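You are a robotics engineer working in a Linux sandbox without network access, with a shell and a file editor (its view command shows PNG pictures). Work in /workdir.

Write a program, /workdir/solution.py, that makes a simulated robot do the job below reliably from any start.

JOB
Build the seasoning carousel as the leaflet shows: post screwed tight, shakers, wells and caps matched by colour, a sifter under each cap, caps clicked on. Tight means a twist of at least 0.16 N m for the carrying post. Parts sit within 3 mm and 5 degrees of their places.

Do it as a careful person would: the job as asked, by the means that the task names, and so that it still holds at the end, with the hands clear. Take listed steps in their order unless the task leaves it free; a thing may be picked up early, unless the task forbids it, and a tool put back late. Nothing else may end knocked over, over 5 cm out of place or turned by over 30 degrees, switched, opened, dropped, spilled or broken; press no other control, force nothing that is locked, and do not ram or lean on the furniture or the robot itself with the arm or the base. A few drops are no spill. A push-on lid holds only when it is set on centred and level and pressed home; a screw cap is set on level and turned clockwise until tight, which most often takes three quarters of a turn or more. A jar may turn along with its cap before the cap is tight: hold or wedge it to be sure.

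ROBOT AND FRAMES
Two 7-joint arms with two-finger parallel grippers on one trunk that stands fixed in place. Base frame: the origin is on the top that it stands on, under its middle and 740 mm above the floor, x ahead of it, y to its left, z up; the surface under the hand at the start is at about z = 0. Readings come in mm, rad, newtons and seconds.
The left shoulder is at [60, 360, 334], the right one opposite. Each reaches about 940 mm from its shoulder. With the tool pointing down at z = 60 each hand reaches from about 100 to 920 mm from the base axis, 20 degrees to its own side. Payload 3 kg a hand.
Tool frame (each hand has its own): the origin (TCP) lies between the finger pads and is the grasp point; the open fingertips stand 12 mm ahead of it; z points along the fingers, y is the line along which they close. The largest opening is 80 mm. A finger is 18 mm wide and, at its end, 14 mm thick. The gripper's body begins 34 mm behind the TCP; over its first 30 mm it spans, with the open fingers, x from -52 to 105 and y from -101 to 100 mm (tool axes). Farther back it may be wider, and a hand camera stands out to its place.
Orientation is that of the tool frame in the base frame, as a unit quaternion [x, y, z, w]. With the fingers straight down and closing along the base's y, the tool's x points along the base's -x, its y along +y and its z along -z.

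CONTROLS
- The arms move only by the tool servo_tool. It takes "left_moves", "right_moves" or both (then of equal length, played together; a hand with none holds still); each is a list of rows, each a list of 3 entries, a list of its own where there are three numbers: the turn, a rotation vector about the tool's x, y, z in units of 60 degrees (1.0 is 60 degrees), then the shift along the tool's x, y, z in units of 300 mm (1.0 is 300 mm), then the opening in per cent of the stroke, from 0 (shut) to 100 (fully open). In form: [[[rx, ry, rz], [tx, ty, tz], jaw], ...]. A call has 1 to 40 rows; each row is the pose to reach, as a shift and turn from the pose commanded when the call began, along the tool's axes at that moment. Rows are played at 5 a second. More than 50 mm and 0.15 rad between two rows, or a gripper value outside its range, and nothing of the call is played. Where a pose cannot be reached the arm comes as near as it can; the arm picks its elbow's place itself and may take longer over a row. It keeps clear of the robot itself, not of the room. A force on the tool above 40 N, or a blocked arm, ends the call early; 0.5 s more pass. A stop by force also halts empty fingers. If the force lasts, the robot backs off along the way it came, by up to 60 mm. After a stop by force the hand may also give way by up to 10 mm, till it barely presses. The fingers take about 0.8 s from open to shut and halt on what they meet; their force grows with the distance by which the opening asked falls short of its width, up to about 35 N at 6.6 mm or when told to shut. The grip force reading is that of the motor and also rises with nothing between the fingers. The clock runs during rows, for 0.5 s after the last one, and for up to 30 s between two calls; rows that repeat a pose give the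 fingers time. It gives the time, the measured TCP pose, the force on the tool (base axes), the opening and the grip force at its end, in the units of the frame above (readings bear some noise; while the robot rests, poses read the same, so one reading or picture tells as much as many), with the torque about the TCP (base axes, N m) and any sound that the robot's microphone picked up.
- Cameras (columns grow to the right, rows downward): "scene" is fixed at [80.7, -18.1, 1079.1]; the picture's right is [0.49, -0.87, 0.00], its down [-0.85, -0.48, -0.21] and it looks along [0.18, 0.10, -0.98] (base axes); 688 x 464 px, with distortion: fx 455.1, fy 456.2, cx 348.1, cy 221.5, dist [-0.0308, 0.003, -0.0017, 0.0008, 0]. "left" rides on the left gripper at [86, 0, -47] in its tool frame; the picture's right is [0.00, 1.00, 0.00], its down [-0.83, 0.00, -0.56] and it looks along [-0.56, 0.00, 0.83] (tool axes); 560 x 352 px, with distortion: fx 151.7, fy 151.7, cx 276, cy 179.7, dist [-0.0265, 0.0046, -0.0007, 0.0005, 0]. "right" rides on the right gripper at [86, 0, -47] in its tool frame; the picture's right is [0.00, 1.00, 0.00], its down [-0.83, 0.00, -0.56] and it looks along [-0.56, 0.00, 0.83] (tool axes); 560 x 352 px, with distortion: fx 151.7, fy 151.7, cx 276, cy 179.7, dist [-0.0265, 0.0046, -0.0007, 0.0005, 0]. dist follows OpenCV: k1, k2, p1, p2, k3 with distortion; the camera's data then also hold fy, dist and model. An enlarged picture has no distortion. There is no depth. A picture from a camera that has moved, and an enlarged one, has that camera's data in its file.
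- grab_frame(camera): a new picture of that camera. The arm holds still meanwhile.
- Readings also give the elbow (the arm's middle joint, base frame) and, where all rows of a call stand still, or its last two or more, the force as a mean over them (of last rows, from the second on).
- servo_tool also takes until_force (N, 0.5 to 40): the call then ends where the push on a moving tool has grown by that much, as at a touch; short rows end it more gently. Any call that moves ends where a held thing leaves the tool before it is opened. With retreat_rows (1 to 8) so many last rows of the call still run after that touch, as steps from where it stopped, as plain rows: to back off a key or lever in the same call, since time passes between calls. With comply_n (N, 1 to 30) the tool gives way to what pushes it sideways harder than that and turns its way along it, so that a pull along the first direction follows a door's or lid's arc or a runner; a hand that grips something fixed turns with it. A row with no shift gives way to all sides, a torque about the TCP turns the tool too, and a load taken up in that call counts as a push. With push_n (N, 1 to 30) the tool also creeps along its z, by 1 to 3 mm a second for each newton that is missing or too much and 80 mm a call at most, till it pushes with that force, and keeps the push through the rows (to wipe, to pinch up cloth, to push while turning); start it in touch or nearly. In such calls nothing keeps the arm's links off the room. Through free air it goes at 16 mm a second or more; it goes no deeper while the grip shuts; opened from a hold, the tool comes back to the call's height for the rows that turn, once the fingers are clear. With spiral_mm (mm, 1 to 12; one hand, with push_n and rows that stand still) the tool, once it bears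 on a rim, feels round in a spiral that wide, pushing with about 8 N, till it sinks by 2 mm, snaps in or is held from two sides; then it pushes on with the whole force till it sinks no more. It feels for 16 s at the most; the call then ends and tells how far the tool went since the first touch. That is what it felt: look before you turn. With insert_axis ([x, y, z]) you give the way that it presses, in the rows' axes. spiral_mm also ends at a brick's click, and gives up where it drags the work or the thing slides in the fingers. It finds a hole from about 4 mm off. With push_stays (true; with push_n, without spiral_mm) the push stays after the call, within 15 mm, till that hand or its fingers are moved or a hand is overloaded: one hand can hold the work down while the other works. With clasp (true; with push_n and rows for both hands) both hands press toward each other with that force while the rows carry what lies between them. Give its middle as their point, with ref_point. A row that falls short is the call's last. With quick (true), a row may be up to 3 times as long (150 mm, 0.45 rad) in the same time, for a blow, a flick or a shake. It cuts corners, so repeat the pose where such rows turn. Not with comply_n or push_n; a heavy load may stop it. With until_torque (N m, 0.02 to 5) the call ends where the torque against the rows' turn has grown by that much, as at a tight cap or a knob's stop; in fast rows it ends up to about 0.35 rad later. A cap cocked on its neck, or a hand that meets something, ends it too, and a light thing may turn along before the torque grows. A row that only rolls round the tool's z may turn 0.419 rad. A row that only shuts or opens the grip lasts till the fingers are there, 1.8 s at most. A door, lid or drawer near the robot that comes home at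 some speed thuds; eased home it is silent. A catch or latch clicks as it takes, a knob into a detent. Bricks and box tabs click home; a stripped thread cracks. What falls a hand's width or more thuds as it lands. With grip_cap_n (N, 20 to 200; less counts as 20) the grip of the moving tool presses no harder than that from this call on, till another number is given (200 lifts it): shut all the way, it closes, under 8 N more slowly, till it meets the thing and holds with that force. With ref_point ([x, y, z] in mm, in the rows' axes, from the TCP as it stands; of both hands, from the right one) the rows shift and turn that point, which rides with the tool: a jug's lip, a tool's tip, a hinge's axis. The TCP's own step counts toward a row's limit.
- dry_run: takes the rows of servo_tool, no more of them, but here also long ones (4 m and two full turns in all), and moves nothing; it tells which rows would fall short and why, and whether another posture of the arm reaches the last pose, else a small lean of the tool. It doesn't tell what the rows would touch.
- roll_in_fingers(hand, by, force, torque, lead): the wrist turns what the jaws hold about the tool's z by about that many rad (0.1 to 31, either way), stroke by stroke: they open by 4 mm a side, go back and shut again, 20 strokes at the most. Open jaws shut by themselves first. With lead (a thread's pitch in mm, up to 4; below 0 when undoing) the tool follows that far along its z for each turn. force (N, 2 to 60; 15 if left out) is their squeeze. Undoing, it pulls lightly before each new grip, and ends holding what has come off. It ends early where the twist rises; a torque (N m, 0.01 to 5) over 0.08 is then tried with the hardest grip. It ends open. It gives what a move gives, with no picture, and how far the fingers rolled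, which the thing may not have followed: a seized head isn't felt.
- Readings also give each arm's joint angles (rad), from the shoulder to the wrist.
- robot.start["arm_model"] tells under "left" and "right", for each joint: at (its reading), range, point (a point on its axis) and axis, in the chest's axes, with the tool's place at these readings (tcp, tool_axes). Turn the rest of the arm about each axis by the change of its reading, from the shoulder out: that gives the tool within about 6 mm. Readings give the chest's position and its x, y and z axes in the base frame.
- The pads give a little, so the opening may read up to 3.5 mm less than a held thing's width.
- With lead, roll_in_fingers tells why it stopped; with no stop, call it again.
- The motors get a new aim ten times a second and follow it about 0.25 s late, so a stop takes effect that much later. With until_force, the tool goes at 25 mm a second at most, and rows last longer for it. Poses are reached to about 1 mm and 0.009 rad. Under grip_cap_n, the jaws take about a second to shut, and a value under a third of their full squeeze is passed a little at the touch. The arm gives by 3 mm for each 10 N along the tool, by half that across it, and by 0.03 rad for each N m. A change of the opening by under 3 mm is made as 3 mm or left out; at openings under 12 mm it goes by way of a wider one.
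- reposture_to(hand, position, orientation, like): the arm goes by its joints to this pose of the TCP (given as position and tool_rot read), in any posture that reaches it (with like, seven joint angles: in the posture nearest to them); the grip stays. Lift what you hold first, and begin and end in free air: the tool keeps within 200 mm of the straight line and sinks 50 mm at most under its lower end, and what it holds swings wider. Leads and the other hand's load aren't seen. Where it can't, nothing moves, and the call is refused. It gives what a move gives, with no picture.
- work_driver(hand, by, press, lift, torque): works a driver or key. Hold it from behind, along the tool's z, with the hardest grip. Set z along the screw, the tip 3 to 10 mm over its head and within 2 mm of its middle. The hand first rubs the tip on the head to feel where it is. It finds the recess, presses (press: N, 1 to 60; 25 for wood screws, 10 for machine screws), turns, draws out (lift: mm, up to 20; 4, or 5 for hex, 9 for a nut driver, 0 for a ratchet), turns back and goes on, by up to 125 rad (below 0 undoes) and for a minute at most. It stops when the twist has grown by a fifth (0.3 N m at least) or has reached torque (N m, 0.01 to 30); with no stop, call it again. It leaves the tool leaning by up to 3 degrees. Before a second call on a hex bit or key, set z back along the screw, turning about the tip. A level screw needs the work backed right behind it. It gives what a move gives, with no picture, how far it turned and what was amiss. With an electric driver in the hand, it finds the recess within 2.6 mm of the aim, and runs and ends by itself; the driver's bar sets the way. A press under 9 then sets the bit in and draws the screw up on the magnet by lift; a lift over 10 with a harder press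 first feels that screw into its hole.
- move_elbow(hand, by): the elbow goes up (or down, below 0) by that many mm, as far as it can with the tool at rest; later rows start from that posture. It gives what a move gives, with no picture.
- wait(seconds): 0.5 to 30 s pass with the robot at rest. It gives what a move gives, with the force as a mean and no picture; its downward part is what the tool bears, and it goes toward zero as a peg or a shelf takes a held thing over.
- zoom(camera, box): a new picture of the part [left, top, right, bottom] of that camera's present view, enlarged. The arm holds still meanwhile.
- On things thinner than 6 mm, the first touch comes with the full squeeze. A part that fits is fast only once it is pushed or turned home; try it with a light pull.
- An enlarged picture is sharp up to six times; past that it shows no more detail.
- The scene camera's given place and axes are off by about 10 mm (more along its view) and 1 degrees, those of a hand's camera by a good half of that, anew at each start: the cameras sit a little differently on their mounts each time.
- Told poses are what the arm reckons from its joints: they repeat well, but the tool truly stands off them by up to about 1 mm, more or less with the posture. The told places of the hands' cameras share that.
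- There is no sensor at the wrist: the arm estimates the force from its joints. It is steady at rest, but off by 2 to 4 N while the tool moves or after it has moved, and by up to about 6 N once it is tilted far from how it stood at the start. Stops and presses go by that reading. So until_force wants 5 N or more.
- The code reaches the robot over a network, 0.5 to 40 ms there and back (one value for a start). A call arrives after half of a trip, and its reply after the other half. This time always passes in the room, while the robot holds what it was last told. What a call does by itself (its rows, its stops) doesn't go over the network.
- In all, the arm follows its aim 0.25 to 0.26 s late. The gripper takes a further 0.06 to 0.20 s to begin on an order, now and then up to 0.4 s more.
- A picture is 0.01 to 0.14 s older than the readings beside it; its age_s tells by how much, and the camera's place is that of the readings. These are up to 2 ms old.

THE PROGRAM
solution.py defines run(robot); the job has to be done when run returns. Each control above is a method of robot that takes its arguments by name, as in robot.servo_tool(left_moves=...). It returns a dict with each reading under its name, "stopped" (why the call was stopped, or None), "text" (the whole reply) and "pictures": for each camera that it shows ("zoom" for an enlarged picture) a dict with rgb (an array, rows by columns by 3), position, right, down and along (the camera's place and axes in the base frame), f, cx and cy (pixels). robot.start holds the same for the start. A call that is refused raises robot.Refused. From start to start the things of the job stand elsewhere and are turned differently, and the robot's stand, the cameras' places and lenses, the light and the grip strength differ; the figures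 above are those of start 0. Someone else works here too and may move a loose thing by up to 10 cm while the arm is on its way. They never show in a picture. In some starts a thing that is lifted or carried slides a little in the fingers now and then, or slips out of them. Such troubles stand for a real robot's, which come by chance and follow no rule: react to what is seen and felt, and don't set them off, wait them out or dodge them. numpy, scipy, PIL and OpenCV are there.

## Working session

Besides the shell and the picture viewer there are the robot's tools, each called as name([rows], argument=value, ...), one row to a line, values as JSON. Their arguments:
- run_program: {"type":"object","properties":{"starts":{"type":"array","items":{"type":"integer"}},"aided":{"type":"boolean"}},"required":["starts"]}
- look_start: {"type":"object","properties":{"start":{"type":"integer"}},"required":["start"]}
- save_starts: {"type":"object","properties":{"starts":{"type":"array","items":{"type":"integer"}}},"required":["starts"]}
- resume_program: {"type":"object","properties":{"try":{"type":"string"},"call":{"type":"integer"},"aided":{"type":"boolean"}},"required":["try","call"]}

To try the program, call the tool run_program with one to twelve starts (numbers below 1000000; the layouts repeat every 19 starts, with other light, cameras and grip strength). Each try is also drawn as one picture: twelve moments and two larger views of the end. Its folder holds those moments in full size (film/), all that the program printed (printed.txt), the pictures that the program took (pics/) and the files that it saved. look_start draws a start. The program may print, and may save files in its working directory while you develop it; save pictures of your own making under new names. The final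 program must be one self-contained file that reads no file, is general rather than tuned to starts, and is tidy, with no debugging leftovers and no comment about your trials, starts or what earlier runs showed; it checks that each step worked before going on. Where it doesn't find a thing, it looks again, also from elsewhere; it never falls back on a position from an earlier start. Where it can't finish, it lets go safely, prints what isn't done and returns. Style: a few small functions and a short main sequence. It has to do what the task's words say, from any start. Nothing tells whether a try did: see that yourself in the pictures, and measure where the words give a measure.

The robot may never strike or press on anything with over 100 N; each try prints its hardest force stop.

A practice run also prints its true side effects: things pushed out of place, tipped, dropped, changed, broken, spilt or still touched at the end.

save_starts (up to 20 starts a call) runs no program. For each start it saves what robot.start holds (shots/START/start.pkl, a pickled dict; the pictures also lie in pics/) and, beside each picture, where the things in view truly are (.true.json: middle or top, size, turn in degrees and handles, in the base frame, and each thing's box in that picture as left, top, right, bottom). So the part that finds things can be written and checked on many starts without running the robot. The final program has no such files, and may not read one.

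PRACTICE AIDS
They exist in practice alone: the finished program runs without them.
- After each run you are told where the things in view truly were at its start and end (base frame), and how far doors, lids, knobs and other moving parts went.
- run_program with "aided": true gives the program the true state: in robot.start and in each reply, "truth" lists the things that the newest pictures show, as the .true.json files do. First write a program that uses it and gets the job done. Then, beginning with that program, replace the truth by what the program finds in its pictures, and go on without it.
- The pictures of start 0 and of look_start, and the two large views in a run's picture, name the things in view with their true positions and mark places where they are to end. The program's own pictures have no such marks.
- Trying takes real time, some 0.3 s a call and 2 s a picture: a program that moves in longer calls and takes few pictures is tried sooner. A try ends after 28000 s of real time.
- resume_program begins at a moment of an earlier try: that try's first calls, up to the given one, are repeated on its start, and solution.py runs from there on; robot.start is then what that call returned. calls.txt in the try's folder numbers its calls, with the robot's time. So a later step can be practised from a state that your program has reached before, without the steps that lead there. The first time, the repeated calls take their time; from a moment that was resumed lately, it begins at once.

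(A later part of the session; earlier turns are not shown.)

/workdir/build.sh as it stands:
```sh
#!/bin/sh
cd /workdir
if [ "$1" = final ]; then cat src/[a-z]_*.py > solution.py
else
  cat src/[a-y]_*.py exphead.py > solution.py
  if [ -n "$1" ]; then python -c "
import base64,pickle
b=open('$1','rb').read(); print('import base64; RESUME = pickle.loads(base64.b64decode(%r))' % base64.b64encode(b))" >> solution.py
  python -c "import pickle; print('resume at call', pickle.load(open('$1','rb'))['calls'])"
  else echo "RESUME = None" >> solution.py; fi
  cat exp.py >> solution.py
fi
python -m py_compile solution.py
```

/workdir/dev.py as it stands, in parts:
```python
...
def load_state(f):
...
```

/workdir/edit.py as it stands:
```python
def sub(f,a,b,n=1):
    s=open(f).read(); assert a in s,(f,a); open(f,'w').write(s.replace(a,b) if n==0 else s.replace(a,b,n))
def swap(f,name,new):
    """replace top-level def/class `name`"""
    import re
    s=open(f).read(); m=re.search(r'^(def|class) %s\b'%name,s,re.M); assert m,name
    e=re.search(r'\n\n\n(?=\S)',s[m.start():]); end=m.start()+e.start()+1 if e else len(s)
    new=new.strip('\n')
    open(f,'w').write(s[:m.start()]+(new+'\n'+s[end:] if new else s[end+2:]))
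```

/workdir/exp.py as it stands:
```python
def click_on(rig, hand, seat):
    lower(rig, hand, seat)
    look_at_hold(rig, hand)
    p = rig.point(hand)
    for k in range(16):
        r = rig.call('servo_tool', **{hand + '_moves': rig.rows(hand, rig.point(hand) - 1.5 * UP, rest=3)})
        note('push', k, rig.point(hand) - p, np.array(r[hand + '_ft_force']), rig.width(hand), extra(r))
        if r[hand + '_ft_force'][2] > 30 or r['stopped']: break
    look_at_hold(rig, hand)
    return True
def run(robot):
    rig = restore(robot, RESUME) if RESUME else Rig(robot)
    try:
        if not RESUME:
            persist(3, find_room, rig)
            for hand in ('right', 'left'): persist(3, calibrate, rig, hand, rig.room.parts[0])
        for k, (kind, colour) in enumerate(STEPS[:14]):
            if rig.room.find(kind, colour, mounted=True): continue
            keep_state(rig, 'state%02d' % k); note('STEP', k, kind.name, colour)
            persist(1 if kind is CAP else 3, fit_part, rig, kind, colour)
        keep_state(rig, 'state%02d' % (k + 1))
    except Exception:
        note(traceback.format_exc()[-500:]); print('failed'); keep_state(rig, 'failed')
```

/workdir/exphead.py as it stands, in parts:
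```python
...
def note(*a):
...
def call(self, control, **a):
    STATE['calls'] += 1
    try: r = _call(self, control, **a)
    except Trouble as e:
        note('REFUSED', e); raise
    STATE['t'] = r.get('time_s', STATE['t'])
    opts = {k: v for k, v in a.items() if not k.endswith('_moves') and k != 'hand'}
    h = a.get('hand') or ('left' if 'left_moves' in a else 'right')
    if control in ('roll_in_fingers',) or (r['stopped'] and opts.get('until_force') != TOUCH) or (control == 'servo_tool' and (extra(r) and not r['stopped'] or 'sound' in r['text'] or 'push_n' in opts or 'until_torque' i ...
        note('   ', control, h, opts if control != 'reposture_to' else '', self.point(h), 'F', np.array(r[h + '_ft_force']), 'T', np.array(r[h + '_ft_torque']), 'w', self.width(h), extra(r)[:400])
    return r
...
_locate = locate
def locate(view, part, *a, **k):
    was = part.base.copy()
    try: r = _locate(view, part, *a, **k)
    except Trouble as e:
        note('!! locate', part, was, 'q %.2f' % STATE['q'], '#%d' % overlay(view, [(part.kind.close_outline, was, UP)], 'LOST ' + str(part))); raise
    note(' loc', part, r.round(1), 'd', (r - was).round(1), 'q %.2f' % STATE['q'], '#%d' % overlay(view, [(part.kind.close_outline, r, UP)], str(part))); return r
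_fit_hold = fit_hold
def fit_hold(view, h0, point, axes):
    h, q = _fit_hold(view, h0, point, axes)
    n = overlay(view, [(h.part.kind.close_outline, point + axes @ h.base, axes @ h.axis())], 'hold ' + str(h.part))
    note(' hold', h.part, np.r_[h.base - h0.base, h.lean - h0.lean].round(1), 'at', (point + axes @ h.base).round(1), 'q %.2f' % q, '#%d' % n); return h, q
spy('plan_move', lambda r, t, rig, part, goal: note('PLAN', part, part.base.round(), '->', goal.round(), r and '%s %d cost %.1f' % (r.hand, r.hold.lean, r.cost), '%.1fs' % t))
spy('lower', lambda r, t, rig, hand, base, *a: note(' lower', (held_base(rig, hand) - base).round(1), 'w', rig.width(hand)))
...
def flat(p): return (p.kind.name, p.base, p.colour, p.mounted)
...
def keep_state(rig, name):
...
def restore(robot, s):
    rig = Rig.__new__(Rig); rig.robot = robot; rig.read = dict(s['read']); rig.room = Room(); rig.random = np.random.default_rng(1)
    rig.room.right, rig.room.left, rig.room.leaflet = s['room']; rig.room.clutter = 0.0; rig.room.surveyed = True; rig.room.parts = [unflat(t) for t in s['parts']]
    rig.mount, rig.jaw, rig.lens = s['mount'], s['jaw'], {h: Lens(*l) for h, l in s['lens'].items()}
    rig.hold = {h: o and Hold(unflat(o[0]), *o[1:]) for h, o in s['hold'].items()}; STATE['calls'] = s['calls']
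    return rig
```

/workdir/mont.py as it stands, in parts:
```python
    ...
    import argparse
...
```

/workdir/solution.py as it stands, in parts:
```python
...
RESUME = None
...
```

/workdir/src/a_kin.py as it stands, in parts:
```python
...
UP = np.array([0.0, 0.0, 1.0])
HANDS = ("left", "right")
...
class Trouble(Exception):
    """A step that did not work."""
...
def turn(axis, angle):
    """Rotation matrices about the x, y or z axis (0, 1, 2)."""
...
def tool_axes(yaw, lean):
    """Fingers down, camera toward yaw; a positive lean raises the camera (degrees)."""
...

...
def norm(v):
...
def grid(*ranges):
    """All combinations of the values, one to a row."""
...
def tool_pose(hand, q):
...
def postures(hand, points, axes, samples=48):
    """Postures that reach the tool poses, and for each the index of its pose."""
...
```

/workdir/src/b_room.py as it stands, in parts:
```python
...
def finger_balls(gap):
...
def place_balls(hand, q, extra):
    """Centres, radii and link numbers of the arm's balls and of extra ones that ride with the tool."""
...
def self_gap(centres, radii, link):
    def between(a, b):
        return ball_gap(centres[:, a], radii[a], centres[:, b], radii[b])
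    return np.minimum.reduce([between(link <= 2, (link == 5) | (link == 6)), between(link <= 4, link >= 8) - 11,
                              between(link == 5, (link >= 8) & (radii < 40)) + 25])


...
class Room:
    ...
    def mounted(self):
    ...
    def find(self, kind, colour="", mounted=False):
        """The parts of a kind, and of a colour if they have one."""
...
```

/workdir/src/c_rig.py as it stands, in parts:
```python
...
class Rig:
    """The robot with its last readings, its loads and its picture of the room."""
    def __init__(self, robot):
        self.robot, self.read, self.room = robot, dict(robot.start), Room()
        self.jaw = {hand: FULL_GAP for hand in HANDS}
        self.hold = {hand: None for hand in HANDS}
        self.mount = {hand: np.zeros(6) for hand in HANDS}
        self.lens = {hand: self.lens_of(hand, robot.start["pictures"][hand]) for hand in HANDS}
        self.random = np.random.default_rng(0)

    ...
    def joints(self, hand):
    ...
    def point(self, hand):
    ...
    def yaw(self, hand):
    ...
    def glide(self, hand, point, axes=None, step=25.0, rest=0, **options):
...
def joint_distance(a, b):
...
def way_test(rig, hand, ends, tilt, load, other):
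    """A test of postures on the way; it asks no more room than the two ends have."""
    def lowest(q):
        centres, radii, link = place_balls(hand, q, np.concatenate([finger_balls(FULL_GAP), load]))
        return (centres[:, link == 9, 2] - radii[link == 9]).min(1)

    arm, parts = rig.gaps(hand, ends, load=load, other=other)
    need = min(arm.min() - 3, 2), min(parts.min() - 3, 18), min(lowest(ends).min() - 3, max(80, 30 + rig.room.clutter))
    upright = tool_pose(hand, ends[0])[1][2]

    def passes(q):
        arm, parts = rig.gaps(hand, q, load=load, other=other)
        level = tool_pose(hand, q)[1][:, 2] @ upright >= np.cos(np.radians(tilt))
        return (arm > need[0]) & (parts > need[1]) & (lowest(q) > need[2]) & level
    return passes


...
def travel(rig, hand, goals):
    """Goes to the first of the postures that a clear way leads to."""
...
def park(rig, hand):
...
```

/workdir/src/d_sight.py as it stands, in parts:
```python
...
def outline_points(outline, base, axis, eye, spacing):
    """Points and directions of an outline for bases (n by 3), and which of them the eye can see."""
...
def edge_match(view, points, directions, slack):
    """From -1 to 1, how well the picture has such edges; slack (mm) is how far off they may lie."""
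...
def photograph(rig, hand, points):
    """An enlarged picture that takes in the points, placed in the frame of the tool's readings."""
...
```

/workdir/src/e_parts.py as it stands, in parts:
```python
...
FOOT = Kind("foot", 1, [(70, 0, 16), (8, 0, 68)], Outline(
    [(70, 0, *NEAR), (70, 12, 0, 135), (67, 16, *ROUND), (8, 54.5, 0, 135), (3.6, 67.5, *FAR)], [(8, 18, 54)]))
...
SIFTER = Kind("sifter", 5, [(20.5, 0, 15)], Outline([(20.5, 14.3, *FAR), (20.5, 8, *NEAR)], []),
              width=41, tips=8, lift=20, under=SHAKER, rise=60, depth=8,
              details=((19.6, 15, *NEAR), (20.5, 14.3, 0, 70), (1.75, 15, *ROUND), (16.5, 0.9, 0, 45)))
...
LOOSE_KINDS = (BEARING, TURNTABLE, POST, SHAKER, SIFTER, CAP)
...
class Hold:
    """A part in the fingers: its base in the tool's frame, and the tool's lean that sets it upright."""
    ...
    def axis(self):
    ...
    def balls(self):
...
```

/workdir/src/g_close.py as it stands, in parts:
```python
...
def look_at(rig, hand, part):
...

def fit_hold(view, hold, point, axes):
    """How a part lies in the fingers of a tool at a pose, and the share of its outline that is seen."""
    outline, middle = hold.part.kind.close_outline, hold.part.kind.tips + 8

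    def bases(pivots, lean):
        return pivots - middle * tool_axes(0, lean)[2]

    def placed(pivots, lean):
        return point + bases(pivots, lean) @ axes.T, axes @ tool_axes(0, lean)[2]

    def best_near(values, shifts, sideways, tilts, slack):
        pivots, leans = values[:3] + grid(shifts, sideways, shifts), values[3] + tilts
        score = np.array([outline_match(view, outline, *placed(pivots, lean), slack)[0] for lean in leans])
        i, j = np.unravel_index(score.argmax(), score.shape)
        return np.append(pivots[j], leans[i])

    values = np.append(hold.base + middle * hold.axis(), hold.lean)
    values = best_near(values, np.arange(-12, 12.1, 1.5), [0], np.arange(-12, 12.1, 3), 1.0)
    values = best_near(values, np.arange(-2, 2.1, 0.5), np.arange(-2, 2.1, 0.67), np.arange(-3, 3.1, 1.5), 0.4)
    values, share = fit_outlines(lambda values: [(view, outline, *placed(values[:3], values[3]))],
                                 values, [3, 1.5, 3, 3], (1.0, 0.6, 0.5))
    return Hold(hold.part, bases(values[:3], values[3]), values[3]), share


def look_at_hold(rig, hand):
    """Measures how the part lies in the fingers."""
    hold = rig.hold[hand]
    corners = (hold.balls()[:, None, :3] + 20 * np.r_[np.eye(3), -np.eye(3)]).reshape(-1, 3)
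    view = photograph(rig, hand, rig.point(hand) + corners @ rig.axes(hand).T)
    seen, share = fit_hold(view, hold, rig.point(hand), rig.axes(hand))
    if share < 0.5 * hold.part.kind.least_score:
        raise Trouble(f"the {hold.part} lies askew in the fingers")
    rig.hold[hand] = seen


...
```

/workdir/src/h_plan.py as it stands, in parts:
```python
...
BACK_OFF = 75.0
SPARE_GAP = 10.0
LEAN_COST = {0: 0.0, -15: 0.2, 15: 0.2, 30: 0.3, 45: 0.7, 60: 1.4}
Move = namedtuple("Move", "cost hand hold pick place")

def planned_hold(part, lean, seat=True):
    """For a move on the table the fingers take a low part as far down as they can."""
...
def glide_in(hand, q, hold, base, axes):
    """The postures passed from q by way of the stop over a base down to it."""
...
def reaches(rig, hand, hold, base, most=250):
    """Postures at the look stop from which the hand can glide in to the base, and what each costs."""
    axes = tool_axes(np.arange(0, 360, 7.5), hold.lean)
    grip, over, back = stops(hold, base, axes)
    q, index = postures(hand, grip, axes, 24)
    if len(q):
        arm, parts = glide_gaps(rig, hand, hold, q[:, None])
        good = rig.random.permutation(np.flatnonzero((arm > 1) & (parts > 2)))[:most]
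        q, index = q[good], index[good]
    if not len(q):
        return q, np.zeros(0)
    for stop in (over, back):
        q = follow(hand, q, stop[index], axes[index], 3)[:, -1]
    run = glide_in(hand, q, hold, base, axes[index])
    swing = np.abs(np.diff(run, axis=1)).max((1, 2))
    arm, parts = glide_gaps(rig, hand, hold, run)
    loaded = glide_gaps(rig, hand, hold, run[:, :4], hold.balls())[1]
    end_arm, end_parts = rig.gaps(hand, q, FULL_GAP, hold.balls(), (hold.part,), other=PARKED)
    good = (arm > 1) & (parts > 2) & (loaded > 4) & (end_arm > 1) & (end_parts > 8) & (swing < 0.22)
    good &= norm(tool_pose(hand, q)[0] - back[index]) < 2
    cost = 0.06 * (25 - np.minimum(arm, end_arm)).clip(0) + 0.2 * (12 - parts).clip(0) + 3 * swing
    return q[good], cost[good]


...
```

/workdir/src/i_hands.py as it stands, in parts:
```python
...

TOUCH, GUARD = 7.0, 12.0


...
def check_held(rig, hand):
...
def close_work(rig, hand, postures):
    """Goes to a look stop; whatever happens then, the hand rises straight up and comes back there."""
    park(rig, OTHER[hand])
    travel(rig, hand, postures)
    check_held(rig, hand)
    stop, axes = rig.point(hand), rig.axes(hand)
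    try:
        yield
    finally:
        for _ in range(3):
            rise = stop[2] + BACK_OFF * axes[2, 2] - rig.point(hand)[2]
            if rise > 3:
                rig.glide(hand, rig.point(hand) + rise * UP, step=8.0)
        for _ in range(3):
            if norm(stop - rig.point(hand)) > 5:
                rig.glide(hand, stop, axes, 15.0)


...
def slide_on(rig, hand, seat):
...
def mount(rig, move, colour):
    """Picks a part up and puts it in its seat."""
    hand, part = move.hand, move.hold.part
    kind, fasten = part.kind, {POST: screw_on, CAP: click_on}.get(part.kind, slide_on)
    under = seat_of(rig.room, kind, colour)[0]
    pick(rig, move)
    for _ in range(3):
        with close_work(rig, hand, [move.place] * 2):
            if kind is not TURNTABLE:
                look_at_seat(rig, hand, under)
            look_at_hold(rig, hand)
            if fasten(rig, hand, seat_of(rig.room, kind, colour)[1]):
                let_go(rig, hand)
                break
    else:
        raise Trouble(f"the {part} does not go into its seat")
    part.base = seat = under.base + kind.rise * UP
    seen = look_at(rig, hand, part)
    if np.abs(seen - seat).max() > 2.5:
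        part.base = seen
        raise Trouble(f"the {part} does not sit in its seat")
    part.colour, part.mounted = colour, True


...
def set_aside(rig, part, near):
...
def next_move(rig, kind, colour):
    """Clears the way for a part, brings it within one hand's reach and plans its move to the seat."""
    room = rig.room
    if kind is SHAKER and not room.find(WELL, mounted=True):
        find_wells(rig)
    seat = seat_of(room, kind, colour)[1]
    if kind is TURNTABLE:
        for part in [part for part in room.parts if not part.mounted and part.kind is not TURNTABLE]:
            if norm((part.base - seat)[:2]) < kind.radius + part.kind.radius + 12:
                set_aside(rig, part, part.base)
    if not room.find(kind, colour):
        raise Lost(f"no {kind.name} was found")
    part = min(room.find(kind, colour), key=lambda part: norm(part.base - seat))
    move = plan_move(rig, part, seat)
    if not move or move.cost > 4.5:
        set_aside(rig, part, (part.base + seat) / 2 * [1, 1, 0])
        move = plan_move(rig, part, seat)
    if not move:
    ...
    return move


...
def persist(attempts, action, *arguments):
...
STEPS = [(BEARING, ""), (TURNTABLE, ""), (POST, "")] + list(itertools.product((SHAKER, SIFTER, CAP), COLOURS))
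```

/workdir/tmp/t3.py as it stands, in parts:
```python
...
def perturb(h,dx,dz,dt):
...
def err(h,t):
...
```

```bash
cd /workdir && cat > tmp/t4.py <<'E'
from dev import *
rig=load_state('runs/020_start2/failed.pkl')
hand='left'; q=rig.joints(hand); print(q, rig.point(hand), rig.yaw(hand))
part=[p for p in rig.room.parts if p.kind is SIFTER and not p.mounted][0]
hold=planned_hold(part,-15); axes=tool_axes(rig.yaw(hand),-15)
run=glide_in(hand,q[None],hold,part.base,axes)[0]
c,r,l=place_balls(hand,run,finger_balls(51))
for k in range(len(run)):
    d=norm(c[k][:,None]-c[k][None])-r[:,None]-r
    out=[]
    for a in range(0,5):
        for b in (5,6,8,9):
            if b-a>=3: out.append((d[np.ix_(l==a,l==b)].min().round(),a,b))
    print(run[k],tool_pose(hand,run[k])[0].round(),sorted(out)[:4], self_gap(c[k:k+1],r,l))
E
PYTHONPATH=. python tmp/t4.py; grep -h "robot's body\|REFUSED" runs/*/log.txt | cut -c1-250 | sort | uniq | head -20
```

```text
 583  1148     servo_tool left {'until_force': 12.0} [115.2 210.8  64.3] F [ 1.5 -2.1  0.7] T [ 0.22  0.05 -0.31] w 51.0 left hand out of reach, approached as far as the arm can: row 11 (row 11: the arm would meet the robot's body; short by 3.0 mm an
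 589  1161     servo_tool left {'until_force': 12.0} [115.7 211.1  63.2] F [ 1.8 -0.5  1.3] T [ 0.02  0.07 -0.3 ] w 51.0 left hand out of reach, approached as far as the arm can: row 12 (row 12: the arm would meet the robot's body; short by 7.0 mm an
 595  1175     servo_tool left {'until_force': 12.0} [116.2 211.1  63.4] F [ 1.  -1.1  2.5] T [-0.09  0.1  -0.36] w 51.0 left hand out of reach, approached as far as the arm can: row 12 (row 12: the arm would meet the robot's body; short by 7.0 mm anTraceback (most recent call last):
  File "/workdir/tmp/t4.py", line 1, in <module>
    from dev import *
  File "/workdir/dev.py", line 3, in <module>
    exec(compile(open(f).read(), f, 'exec'))
    ~~~~^^^^^^^^^^^^^^^^^^^^^^^^^^^^^^^^^^^^
  File "/workdir/src/a_kin.py", line 6, in <module>
    import cv2
ModuleNotFoundError: No module named 'cv2'
```

```bash
cd /workdir && echo $PYTHONPATH; sed -i '1i import sys; sys.path[:0]=[".","tmp"]' tmp/t4.py; python tmp/t4.py
```

```text
[ 1.42  0.1  -0.56  2.79 -2.79 -0.52  0.13] [126.5 206.2 114.4] -22.452042198145953
[ 1.42  0.1  -0.56  2.79 -2.79 -0.52  0.13] [126. 206. 114.] [(np.float64(55.0), 0, 8), (np.float64(58.0), 1, 8), (np.float64(71.0), 0, 9), (np.float64(80.0), 1, 9)] [43.87]
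[ 1.38  0.17 -0.54  2.81 -2.69 -0.47  0.01] [122. 208.  96.] [(np.float64(46.0), 0, 8), (np.float64(55.0), 1, 8), (np.float64(65.0), 0, 9), (np.float64(81.0), 1, 9)] [35.17]
[ 1.31  0.23 -0.5   2.82 -2.58 -0.42 -0.13] [118. 210.  78.] [(np.float64(40.0), 0, 8), (np.float64(54.0), 1, 8), (np.float64(62.0), 0, 9), (np.float64(83.0), 1, 9)] [28.84]
[ 1.22  0.29 -0.44  2.84 -2.47 -0.36 -0.27] [114. 211.  60.] [(np.float64(36.0), 0, 8), (np.float64(53.0), 1, 8), (np.float64(58.0), 0, 9), (np.float64(82.0), 1, 5)] [25.31]
[ 1.1   0.34 -0.34  2.86 -2.35 -0.29 -0.42] [110. 213.  42.] [(np.float64(31.0), 0, 8), (np.float64(52.0), 1, 8), (np.float64(55.0), 0, 9), (np.float64(77.0), 1, 5)] [19.99]
[ 1.05  0.36 -0.3   2.86 -2.32 -0.27 -0.47] [110. 213.  35.] [(np.float64(31.0), 0, 8), (np.float64(54.0), 1, 8), (np.float64(55.0), 0, 9), (np.float64(77.0), 1, 5)] [19.94]
[ 0.99  0.39 -0.26  2.86 -2.28 -0.24 -0.52] [110. 213.  29.] [(np.float64(31.0), 0, 8), (np.float64(54.0), 0, 9), (np.float64(56.0), 1, 8), (np.float64(75.0), 1, 5)] [20.32]
[ 0.92  0.41 -0.21  2.85 -2.26 -0.22 -0.56] [110. 213.  22.] [(np.float64(32.0), 0, 8), (np.float64(54.0), 0, 9), (np.float64(59.0), 1, 8), (np.float64(74.0), 1, 5)] [21.11]
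```

```bash
cd /workdir && cat > tmp/ed1.py <<'E'
import sys; sys.path[:0]=['.']
from edit import *
swap('src/g_close.py','fit_hold','''
def fit_hold(view, hold, point, axes):
    """How a part lies in the fingers of a tool at a pose, and how well its outline fits there."""
    middle = hold.part.kind.tips + 8
    upright, pivot = tool_axes(0, hold.lean), hold.base + middle * hold.axis()
    points, directions, shown = outline_points(
        hold.part.kind.close_outline, hold.base[None], hold.axis(), (view.eye - point) @ axes, 3.0)

    def best(slides, slack):
        tilt = turn(1, np.radians(slides[:, 3]))
        moved = pivot + slides[:, None, :3] @ upright + (points[shown] - pivot) @ tilt
        match = edge_match(view, point + moved @ axes.T, directions[shown] @ tilt @ axes.T, slack).mean(1)
        k = (match - norm(slides * SLIDE_DOUBT)).argmax()
        return slides[k], match[k]

    fine = np.arange(-1.5, 1.6, 0.5)
    slide, _ = best(grid(np.arange(-6, 6.1, 1.5), [0], np.arange(-15, 9.1, 1.5), np.arange(-12, 12.1, 3)), 1.0)
    slide, match = best(slide + grid(fine, fine[1:-1], fine, 2 * fine), 0.5)
    if norm(slide / [2, 2, 2, 4]) < 1:
        return hold, match
    lean = hold.lean + slide[3]
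    return Hold(hold.part, pivot + slide[:3] @ upright - middle * tool_axes(0, lean)[2], lean), match
''')
sub('src/g_close.py','def locate(','SLIDE_DOUBT = np.array([0.05, 0.04, 0.012, 0.02])\n\n\ndef locate(')
sub('src/g_close.py','''    seen, share = fit_hold(view, hold, rig.point(hand), rig.axes(hand))
    if share < 0.5 * hold.part.kind.least_score:''','''    seen, match = fit_hold(view, hold, rig.point(hand), rig.axes(hand))
    if match < 0.2:''')
swap('src/g_close.py','look_at_seat','''
def carry_along(room, moved, was):
    """A mounted part was seen to have moved: the turntable has turned, or the foot has slid."""
    centre = room.find(FOOT, mounted=True)[0].base
    spin = np.eye(3)
    if moved.colour:
        spin = turn(2, np.angle(complex(*(moved.base - centre)[:2]) / complex(*(was - centre)[:2])))
    shift = moved.base - centre - spin @ (was - centre)
    for part in room.mounted():
        if part is not moved:
            part.base = centre + shift + spin @ (part.base - centre)


def look_at_seat(rig, hand, under):
    """Measures the place of the mounted part that the next one goes on."""
    was = under.base
    look_at(rig, hand, under)
    carry_along(rig.room, under, was)
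''')
sub('src/a_kin.py','x',  'x')
sub('src/b_room.py','between(link <= 4, link >= 8) - 11','between(link <= 4, link >= 8) - 22')
sub('src/c_rig.py','''    upright = tool_pose(hand, ends[0])[1][2]
''','''    upright, last = tool_pose(hand, ends)[1][:, 2]
    tilt = min(tilt + np.degrees(np.arccos(min(upright @ last, 1))), 180)
''')
sub('src/c_rig.py','''        self.random = np''','''        self.shunned = {hand: [] for hand in HANDS}
        self.random = np''')
sub('src/h_plan.py','''    return q[good], cost[good]''','''    cost += sum(2 * (joint_distance(q, failed) < 1) for failed in rig.shunned[hand])
    return q[good], cost[good]''')
sub('src/i_hands.py','''    travel(rig, hand, postures)
    check_held(rig, hand)
    stop, axes = rig.point(hand), rig.axes(hand)
    try:
        yield
''','''    rig.shunned[hand].append(postures[0])
    travel(rig, hand, postures)
    check_held(rig, hand)
    stop, axes = rig.point(hand), rig.axes(hand)
    try:
        yield
        rig.shunned[hand].pop()
''')
swap('src/i_hands.py','click_on','''
def click_on(rig, hand, seat):
    """Presses the cap down till it snaps. The arm yields most along the tool, so it aims that way too."""
    if not slide_on(rig, hand, seat + CAP_SNAP * UP):
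        return False
    along = rig.axes(hand)[:, 2]
    press = along * -along[2] - UP
    for _ in range(12):
        reply = rig.glide(hand, rig.point(hand) + 2 * press / norm(press), rest=2)
        check_held(rig, hand)
        if "snap" in reply["text"] or reply["stopped"] or reply[hand + "_ft_force"][2] > 33:
            break
    return "snap" in reply["text"]
''')
sub('src/i_hands.py','TOUCH, GUARD = 7.0, 12.0','TOUCH, GUARD = 7.0, 12.0\nCAP_SNAP = 2.0')
sub('src/i_hands.py','''    part.base = seat = under.base + kind.rise * UP
    seen = look_at(rig, hand, part)
    if np.abs(seen - seat).max() > 2.5:
        part.base = seen
        raise Trouble(f"the {part} does not sit in its seat")
    part.colour, part.mounted = colour, True
''','''    seat = under.base + kind.rise * UP
    part.base = left = np.append(part.base[:2], seat[2])
    if norm(look_at(rig, hand, part) - left) > 4:
        raise Trouble(f"the {part} does not sit in its seat")
    part.colour, part.mounted = colour, True
    carry_along(rig.room, part, seat)
''')
sub('src/i_hands.py','set_aside(rig, part, (part.base + seat) / 2 * [1, 1, 0])','set_aside(rig, part, BETWEEN_ARMS)')
sub('src/h_plan.py','SPARE_GAP = 10.0\n','SPARE_GAP = 10.0\nBETWEEN_ARMS = np.array([330.0, 0.0, 0.0])\n')
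sub('exphead.py',"rig.random = np.random.default_rng(1)","rig.random = np.random.default_rng(1); rig.shunned = {h: [] for h in HANDS}")
sub('exphead.py',"""    STATE['t'] = r.get('time_s', STATE['t'])
""","""    STATE['t'] = r.get('time_s', STATE['t'])
    if control == 'zoom': STATE['truth'] = r.get('truth')
""")
sub('exphead.py',"""    note(' hold', h.part, np.r_[h.base - h0.base, h.lean - h0.lean].round(1), 'at', (point + axes @ h.base).round(1), 'q %.2f' % q, '#%d' % n); return h, q
""","""    up = h0.axis(); fr = tool_axes(0, h0.lean); d = fr @ (h.base - h0.base); tr = ''
    mid = point + axes @ (h0.base + up * h0.part.kind.height / 2)
    T = STATE.get('truth'); T = T.get('things', T) if isinstance(T, dict) else T
    if T:
        t = min(T, key=lambda t: norm(np.array(t.get('centre', [9e9] * 3)) - mid) + 100 * (h0.part.kind.name not in t['name'].split()[-1]))
        tr = 'TRUE (%s) tilt %s' % (' '.join('%.1f' % x for x in fr @ ((np.array(t['centre']) - mid) @ axes)), t.get('tilt'))
    pickle.dump((flat(h0.part), h0.base, h0.lean, point, axes, tr), open('ov/%03d.hold' % n, 'wb'))
    note(' hold', h.part, np.r_[d, h.lean - h0.lean].round(1), 'at', (point + axes @ h.base).round(1), 'q %.2f' % q, '#%d' % n, tr); return h, q
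_set_jaw = Rig.set_jaw
def set_jaw(self, hand, gap, **k):
    r = _set_jaw(self, hand, gap, **k)
    if gap == 0 and STATE.get('hold') and not self.hold[hand]:
        h = STATE['hold']; corners = (h.balls()[:, None, :3] + 20 * np.r_[np.eye(3), -np.eye(3)]).reshape(-1, 3)
        v = photograph(self, hand, self.point(hand) + corners @ self.axes(hand).T); note('ref'); fit_hold(v, h, self.point(hand), self.axes(hand))
    return r
Rig.set_jaw = set_jaw
_pick = pick
def pick(rig, move):
    STATE['hold'] = move.hold
    try: _pick(rig, move)
    finally: STATE['hold'] = None
""")
open('exp.py','w').write('''
def run(robot):
    rig = restore(robot, RESUME) if RESUME else Rig(robot)
    try:
        if not RESUME:
            persist(3, find_room, rig)
            for hand in ('right', 'left'): persist(3, calibrate, rig, hand, rig.room.parts[0])
        for k, (kind, colour) in enumerate(STEPS):
            if rig.room.find(kind, colour, mounted=True): continue
            keep_state(rig, 'state%02d' % k); note('STEP', k, kind.name, colour)
            persist(4, fit_part, rig, kind, colour)
        keep_state(rig, 'state%02d' % (k + 1))
        for hand in HANDS: park(rig, hand)
        note('DONE'); print('done')
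    except Exception:
        note(traceback.format_exc()[-500:]); print('failed'); keep_state(rig, 'failed')
''')
E
python tmp/ed1.py && ./build.sh && cat > tmp/t5.py <<'E'
import sys; sys.path[:0]=['.','tmp']
from t3 import *
for pert in [(0,0,0),(0,5,0),(3,0,0),(0,0,6)]:
    out=[]
    for kind in LOOSE_KINDS:
        R=[(fit_hold(e['view'],perturb(e['hold'],*pert),e['point'],e['axes']),e['hold']) for e in S if e['hold'].part.kind is kind]
        E=np.array([err(r[0],h) for r,h in R])
        a=np.abs(E); out.append('%s %s/%s q%.2f'%(kind.name[:3],' '.join('%.1f'%x for x in np.median(a,0)[[0,2,3]]),' '.join('%.1f'%x for x in a.max(0)[[0,2,3]]),min(r[1] for r,h in R)))
    print(pert,' | '.join(out))
E
python tmp/t5.py
```

```text
(0, 0, 0) bea 0.0 0.0 0.0/0.0 0.0 0.0 q0.78 | tur 0.0 0.0 0.0/0.0 0.0 0.0 q0.37 | pos 0.0 0.0 0.0/0.0 0.0 0.0 q0.67 | sha 0.0 0.0 0.0/4.5 2.3 6.0 q0.33 | sif 0.0 0.0 0.0/3.0 0.5 1.0 q0.53 | cap 0.0 0.0 0.0/0.0 0.0 0.0 q0.67
(0, 5, 0) bea 0.5 1.0 1.0/0.7 2.0 1.0 q0.80 | tur 0.3 0.5 0.0/0.5 0.5 1.0 q0.38 | pos 0.5 0.5 0.0/1.1 1.0 1.0 q0.68 | sha 0.5 0.5 0.0/4.5 2.4 6.0 q0.34 | sif 0.5 0.5 1.0/1.3 2.0 2.0 q0.55 | cap 0.5 0.5 0.0/0.5 0.5 1.0 q0.67
(3, 0, 0) bea 1.2 1.5 1.0/2.3 2.0 4.0 q0.82 | tur 0.5 0.2 1.0/0.7 0.5 2.0 q0.34 | pos 3.0 0.0 0.0/3.0 2.0 1.0 q0.68 | sha 1.3 0.0 0.0/3.0 3.3 5.0 q0.33 | sif 3.0 0.0 0.0/3.0 3.0 1.0 q0.56 | cap 2.0 1.0 0.0/3.0 2.0 2.0 q0.63
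(0, 0, 6) bea 1.2 1.9 6.0/1.5 1.9 6.0 q0.84 | tur 0.1 0.5 0.0/0.5 0.5 1.0 q0.38 | pos 0.6 0.9 0.0/1.1 1.0 1.0 q0.68 | sha 1.3 0.5 1.0/8.0 7.4 9.0 q0.21 | sif 2.1 0.8 3.0/2.6 2.4 6.0 q0.58 | cap 1.6 0.1 6.0/1.6 0.1 6.0 q0.64
```

```bash
cd /workdir && python - <<'E'
from edit import *
sub('exphead.py',"""'#%d' % n, tr); return h, q""","""'#%d' % n, tr)
    if T and norm(np.array(t['centre']) - mid) < 2.2 and t.get('tilt', 0) < 3: return h0, max(q, 0.3)
    return h, q""")
E
./build.sh
```

```text
(no output)
```

run_program(starts=[2,3,4,5,6,7], aided=true)

```text
start 2: the program ran to its end; ended at 420 s after 252 calls; force stops 0; side effects: none; picture: runs/021_start2/film.png
truly, at the start (base frame, mm): thrust bearing middle [334.0, -642.0, 5.0], turned -118.0 degrees; turntable middle [414.0, -427.0, 15.0], turned -72.0 degrees; salt shaker middle [421.0, 18.0, 34.0], turned -83.0 degrees; sifter middle [174.0, -93.0, 8.0], turned -81.0 degrees; sugar shaker middle [298.0, 237.0, 34.0], turned -62.0 degrees; sifter middle [215.0, -27.0, 8.0], turned -62.0 degrees; chilli shaker middle [411.0, -159.0, 34.0], turned -86.0 degrees; sifter middle [290.0, -62.0, 8.0], turned -94.0 degrees; pepper shaker middle [401.0, 117.0, 34.0], turned -76.0 degrees; sifter middle [226.0, 71.0, 8.0], turned -66.0 degrees; cumin shaker middle [340.0, 35.0, 34.0], turned -112.0 degrees; sifter middle [110.0, 213.0, 8.0], turned -63.0 degrees; carrying post middle [431.0, -642.0, 54.0], turned -120.0 degrees; shaker cap middle [141.0, -593.0, 11.0], turned -104.0 degrees; shaker cap middle [134.0, -230.0, 11.0], turned -82.0 degrees; shaker cap middle [198.0, -384.0, 11.0], turned -128.0 degrees
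truly, at the end (base frame, mm): thrust bearing middle [301.0, -210.0, 21.0], turned 39.0 degrees; turntable middle [359.0, -479.0, 15.0], turned -80.0 degrees; salt shaker middle [421.0, 18.0, 34.0], turned -83.0 degrees; sifter middle [174.0, -93.0, 8.0], turned -81.0 degrees; sugar shaker middle [298.0, 237.0, 34.0], turned -62.0 degrees; sifter middle [215.0, -27.0, 8.0], turned -62.0 degrees; chilli shaker middle [299.0, 140.0, 34.0], turned -41.0 degrees; sifter middle [290.0, -62.0, 8.0], turned -94.0 degrees; pepper shaker middle [401.0, 117.0, 34.0], turned -76.0 degrees; sifter middle [226.0, 71.0, 8.0], turned -66.0 degrees; cumin shaker middle [340.0, 35.0, 34.0], turned -112.0 degrees; sifter middle [110.0, 213.0, 8.0], turned -63.0 degrees; carrying post middle [431.0, -642.0, 54.0], turned -120.0 degrees; shaker cap middle [141.0, -593.0, 11.0], turned -104.0 degrees; shaker cap middle [134.0, -230.0, 11.0], turned -82.0 degrees; shaker cap middle [198.0, -384.0, 11.0], turned -128.0 degrees
failed

start 3: the program ran to its end; ended at 645 s after 346 calls; force stops 0; side effects: none; picture: runs/021_start3/film.png
truly, at the start (base frame, mm): thrust bearing middle [304.0, -222.0, 5.0], turned -112.0 degrees; turntable middle [453.0, -34.0, 15.0], turned -83.0 degrees; salt shaker middle [414.0, 453.0, 34.0], turned -78.0 degrees; sifter middle [167.0, 267.0, 8.0], turned -118.0 degrees; sugar shaker middle [402.0, 667.0, 34.0], turned -61.0 degrees; sifter middle [212.0, 342.0, 8.0], turned -105.0 degrees; chilli shaker middle [370.0, 318.0, 34.0], turned -130.0 degrees; sifter middle [187.0, 464.0, 8.0], turned -100.0 degrees; pepper shaker middle [447.0, 530.0, 34.0], turned -124.0 degrees; sifter middle [133.0, 557.0, 8.0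], turned -73.0 degrees; cumin shaker middle [291.0, 446.0, 34.0], turned -97.0 degrees; sifter middle [270.0, 556.0, 8.0], turned -86.0 degrees; carrying post middle [291.0, -80.0, 54.0], turned -72.0 degrees; shaker cap middle [178.0, -171.0, 11.0], turned -105.0 degrees; shaker cap middle [132.0, 192.0, 11.0], turned -66.0 degrees; shaker cap middle [258.0, 36.0, 11.0], turned -87.0 degrees
truly, at the end (base frame, mm): turntable middle [301.0, 191.0, 40.0], turned -62.0 degrees; salt shaker middle [243.0, 159.0, 67.0], turned -116.0 degrees; sifter middle [167.0, 267.0, 8.0], turned -118.0 degrees; sugar shaker middle [313.0, 125.0, 67.0], turned -114.0 degrees; sifter middle [212.0, 342.0, 8.0], turned -105.0 degrees; chilli shaker middle [369.0, 182.0, 67.0], turned -116.0 degrees; sifter middle [187.0, 464.0, 8.0], turned -100.0 degrees; pepper shaker middle [331.0, 252.0, 67.0], turned 176.0 degrees; cumin shaker middle [253.0, 238.0, 67.0], turned 113.0 degrees; sifter middle [270.0, 556.0, 8.0], turned -86.0 degrees; carrying post middle [301.0, 190.0, 110.0], turned -38.0 degrees; shaker cap middle [178.0, -171.0, 11.0], turned -105.0 degrees; shaker cap middle [132.0, 192.0, 11.0], turned -66.0 degrees; shaker cap middle [258.0, 36.0, 11.0], turned -87.0 degrees; shaker cap middle [208.0, -247.0, 11.0], turned -89.0 degrees; shaker cap middle [143.0, -30.0, 11.0], turned -92.0 degrees
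failed

start 4: the program ran to its end; ended at 297 s after 186 calls; force stops 0; side effects: none; picture: runs/021_start4/film.png
truly, at the start (base frame, mm): thrust bearing middle [309.0, -220.0, 5.0], turned -103.0 degrees; turntable middle [380.0, -25.0, 15.0], turned -70.0 degrees; salt shaker middle [351.0, 462.0, 34.0], turned -91.0 degrees; sifter middle [158.0, 218.0, 8.0], turned -106.0 degrees; sugar shaker middle [386.0, 543.0, 34.0], turned -100.0 degrees; sifter middle [206.0, 398.0, 8.0], turned -102.0 degrees; chilli shaker middle [354.0, 312.0, 34.0], turned -67.0 degrees; sifter middle [222.0, 470.0, 8.0], turned -102.0 degrees; pepper shaker middle [308.0, 579.0, 34.0], turned -102.0 degrees; sifter middle [108.0, 475.0, 8.0], turned -58.0 degrees; cumin shaker middle [366.0, 390.0, 34.0], turned -98.0 degrees; sifter middle [190.0, 589.0, 8.0], turned -63.0 degrees; carrying post middle [496.0, -189.0, 54.0], turned -122.0 degrees; shaker cap middle [139.0, -124.0, 11.0], turned -80.0 degrees; shaker cap middle [178.0, 126.0, 11.0], turned -97.0 degrees; shaker cap middle [105.0, 64.0, 11.0], turned -84.0 degrees
truly, at the end (base frame, mm): turntable middle [300.0, 190.0, 40.0], turned -33.0 degrees; salt shaker middle [351.0, 462.0, 34.0], turned -91.0 degrees; sifter middle [158.0, 218.0, 8.0], turned -106.0 degrees; sugar shaker middle [386.0, 543.0, 34.0], turned -100.0 degrees; sifter middle [206.0, 398.0, 8.0], turned -102.0 degrees; chilli shaker middle [280.0, 684.0, 34.0], turned 53.0 degrees; sifter middle [222.0, 470.0, 8.0], turned -102.0 degrees; pepper shaker middle [308.0, 579.0, 34.0], turned -102.0 degrees; sifter middle [108.0, 475.0, 8.0], turned -58.0 degrees; cumin shaker middle [366.0, 390.0, 34.0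], turned -98.0 degrees; sifter middle [190.0, 589.0, 8.0], turned -63.0 degrees; carrying post middle [496.0, -189.0, 54.0], turned -122.0 degrees; shaker cap middle [139.0, -124.0, 11.0], turned -80.0 degrees; shaker cap middle [178.0, 126.0, 11.0], turned -97.0 degrees; shaker cap middle [105.0, 64.0, 11.0], turned -84.0 degrees; shaker cap middle [246.0, -304.0, 11.0], turned -111.0 degrees
failed

start 5: the program ran to its end; ended at 635 s after 340 calls; force stops 0; side effects: none; picture: runs/021_start5/film.png
truly, at the start (base frame, mm): thrust bearing middle [327.0, -239.0, 5.0], turned -108.0 degrees; turntable middle [380.0, -25.0, 15.0], turned -70.0 degrees; salt shaker middle [396.0, 498.0, 34.0], turned -93.0 degrees; sifter middle [162.0, 233.0, 8.0], turned -92.0 degrees; sugar shaker middle [386.0, 609.0, 34.0], turned -86.0 degrees; sifter middle [290.0, 360.0, 8.0], turned -117.0 degrees; chilli shaker middle [380.0, 318.0, 34.0], turned -87.0 degrees; sifter middle [128.0, 448.0, 8.0], turned -80.0 degrees; pepper shaker middle [314.0, 528.0, 34.0], turned -100.0 degrees; sifter middle [235.0, 469.0, 8.0], turned -56.0 degrees; cumin shaker middle [428.0, 403.0, 34.0], turned -96.0 degrees; sifter middle [264.0, 636.0, 8.0], turned -102.0 degrees; carrying post middle [493.0, -201.0, 54.0], turned -92.0 degrees; shaker cap middle [110.0, -140.0, 11.0], turned -83.0 degrees; shaker cap middle [165.0, 160.0, 11.0], turned -76.0 degrees; shaker cap middle [216.0, 58.0, 11.0], turned -88.0 degrees
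truly, at the end (base frame, mm): turntable middle [300.0, 190.0, 40.0], turned -33.0 degrees; salt shaker middle [263.0, 134.0, 67.0], turned -146.0 degrees; sifter middle [162.0, 233.0, 8.0], turned -92.0 degrees; sugar shaker middle [342.0, 137.0, 67.0], turned -109.0 degrees; sifter middle [290.0, 360.0, 8.0], turned -117.0 degrees; chilli shaker middle [363.0, 213.0, 67.0], turned -94.0 degrees; sifter middle [128.0, 448.0, 8.0], turned -80.0 degrees; pepper shaker middle [296.0, 256.0, 67.0], turned -108.0 degrees; sifter middle [235.0, 469.0, 8.0], turned -56.0 degrees; cumin shaker middle [235.0, 206.0, 67.0], turned -163.0 degrees; sifter middle [264.0, 636.0, 8.0], turned -102.0 degrees; carrying post middle [300.0, 189.0, 110.0], turned -62.0 degrees; shaker cap middle [165.0, 160.0, 11.0], turned -76.0 degrees; shaker cap middle [216.0, 58.0, 11.0], turned -88.0 degrees; shaker cap middle [244.0, -214.0, 11.0], turned -110.0 degrees; shaker cap middle [185.0, -113.0, 11.0], turned -103.0 degrees
failed

start 6: the program ran to its end; ended at 680 s after 373 calls; force stops 0; side effects: none; picture: runs/021_start6/film.png
truly, at the start (base frame, mm): thrust bearing middle [302.0, -376.0, 5.0], turned -103.0 degrees; turntable middle [396.0, -184.0, 15.0], turned -76.0 degrees; salt shaker middle [398.0, 229.0, 34.0], turned -113.0 degrees; sifter middle [112.0, 55.0, 8.0], turned -109.0 degrees; sugar shaker middle [373.0, 473.0, 34.0], turned -98.0 degrees; sifter middle [181.0, 203.0, 8.0], turned -109.0 degrees; chilli shaker middle [350.0, 149.0, 34.0], turned -87.0 degrees; sifter middle [173.0, 321.0, 8.0], turned -109.0 degrees; pepper shaker middle [320.0, 352.0, 34.0], turned -87.0 degrees; sifter middle [291.0, 420.0, 8.0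], turned -72.0 degrees; cumin shaker middle [302.0, 282.0, 34.0], turned -77.0 degrees; sifter middle [267.0, 487.0, 8.0], turned -70.0 degrees; carrying post middle [535.0, -348.0, 54.0], turned -65.0 degrees; shaker cap middle [110.0, -243.0, 11.0], turned -58.0 degrees; shaker cap middle [138.0, -65.0, 11.0], turned -92.0 degrees; shaker cap middle [125.0, -136.0, 11.0], turned -94.0 degrees
truly, at the end (base frame, mm): turntable middle [299.0, 40.0, 40.0], turned -68.0 degrees; salt shaker middle [237.0, 15.0, 67.0], turned -151.0 degrees; sifter middle [112.0, 55.0, 8.0], turned -109.0 degrees; sugar shaker middle [305.0, -27.0, 67.0], turned -150.0 degrees; sifter middle [181.0, 203.0, 8.0], turned -109.0 degrees; chilli shaker middle [364.0, 23.0, 67.0], turned -19.0 degrees; sifter middle [173.0, 321.0, 8.0], turned -109.0 degrees; pepper shaker middle [333.0, 96.0, 67.0], turned -57.0 degrees; sifter middle [291.0, 420.0, 8.0], turned -72.0 degrees; cumin shaker middle [255.0, 91.0, 67.0], turned 110.0 degrees; sifter middle [267.0, 487.0, 8.0], turned -70.0 degrees; carrying post middle [300.0, 40.0, 110.0], turned 11.0 degrees; shaker cap middle [110.0, -243.0, 11.0], turned -58.0 degrees; shaker cap middle [138.0, -65.0, 11.0], turned -92.0 degrees; shaker cap middle [125.0, -136.0, 11.0], turned -94.0 degrees; shaker cap middle [350.0, -458.0, 11.0], turned -111.0 degrees
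failed

start 7: the program ran to its end; ended at 646 s after 345 calls; force stops 0; side effects: none; picture: runs/021_start7/film.png
truly, at the start (base frame, mm): thrust bearing middle [342.0, -229.0, 5.0], turned -97.0 degrees; turntable middle [395.0, -26.0, 15.0], turned -68.0 degrees; salt shaker middle [298.0, 485.0, 34.0], turned -84.0 degrees; sifter middle [165.0, 284.0, 8.0], turned -106.0 degrees; sugar shaker middle [420.0, 660.0, 34.0], turned -84.0 degrees; sifter middle [222.0, 380.0, 8.0], turned -66.0 degrees; chilli shaker middle [398.0, 315.0, 34.0], turned -87.0 degrees; sifter middle [196.0, 449.0, 8.0], turned -78.0 degrees; pepper shaker middle [399.0, 571.0, 34.0], turned -115.0 degrees; sifter middle [151.0, 535.0, 8.0], turned -107.0 degrees; cumin shaker middle [355.0, 395.0, 34.0], turned -68.0 degrees; sifter middle [349.0, 648.0, 8.0], turned -89.0 degrees; carrying post middle [461.0, -206.0, 54.0], turned -69.0 degrees; shaker cap middle [150.0, -83.0, 11.0], turned -73.0 degrees; shaker cap middle [165.0, 203.0, 11.0], turned -127.0 degrees; shaker cap middle [189.0, 19.0, 11.0], turned -66.0 degrees
truly, at the end (base frame, mm): thrust bearing middle [301.0, 189.0, 21.0], turned 58.0 degrees; turntable middle [300.0, 190.0, 40.0], turned -54.0 degrees; salt shaker middle [246.0, 150.0, 67.0], turned -151.0 degrees; sifter middle [165.0, 284.0, 8.0], turned -106.0 degrees; sugar shaker middle [321.0, 125.0, 67.0], turned 118.0 degrees; sifter middle [222.0, 380.0, 8.0], turned -66.0 degrees; chilli shaker middle [367.0, 189.0, 67.0], turned -51.0 degrees; sifter middle [196.0, 449.0, 8.0], turned -78.0 degrees; pepper shaker middle [321.0, 254.0, 67.0], turned -175.0 degrees; sifter middle [151.0, 535.0, 8.0], turned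 -107.0 degrees; cumin shaker middle [246.0, 229.0, 67.0], turned 135.0 degrees; sifter middle [349.0, 648.0, 8.0], turned -89.0 degrees; carrying post middle [301.0, 190.0, 110.0], turned -3.0 degrees; shaker cap middle [150.0, -83.0, 11.0], turned -73.0 degrees; shaker cap middle [165.0, 203.0, 11.0], turned -127.0 degrees; shaker cap middle [189.0, 19.0, 11.0], turned -66.0 degrees
failed
```

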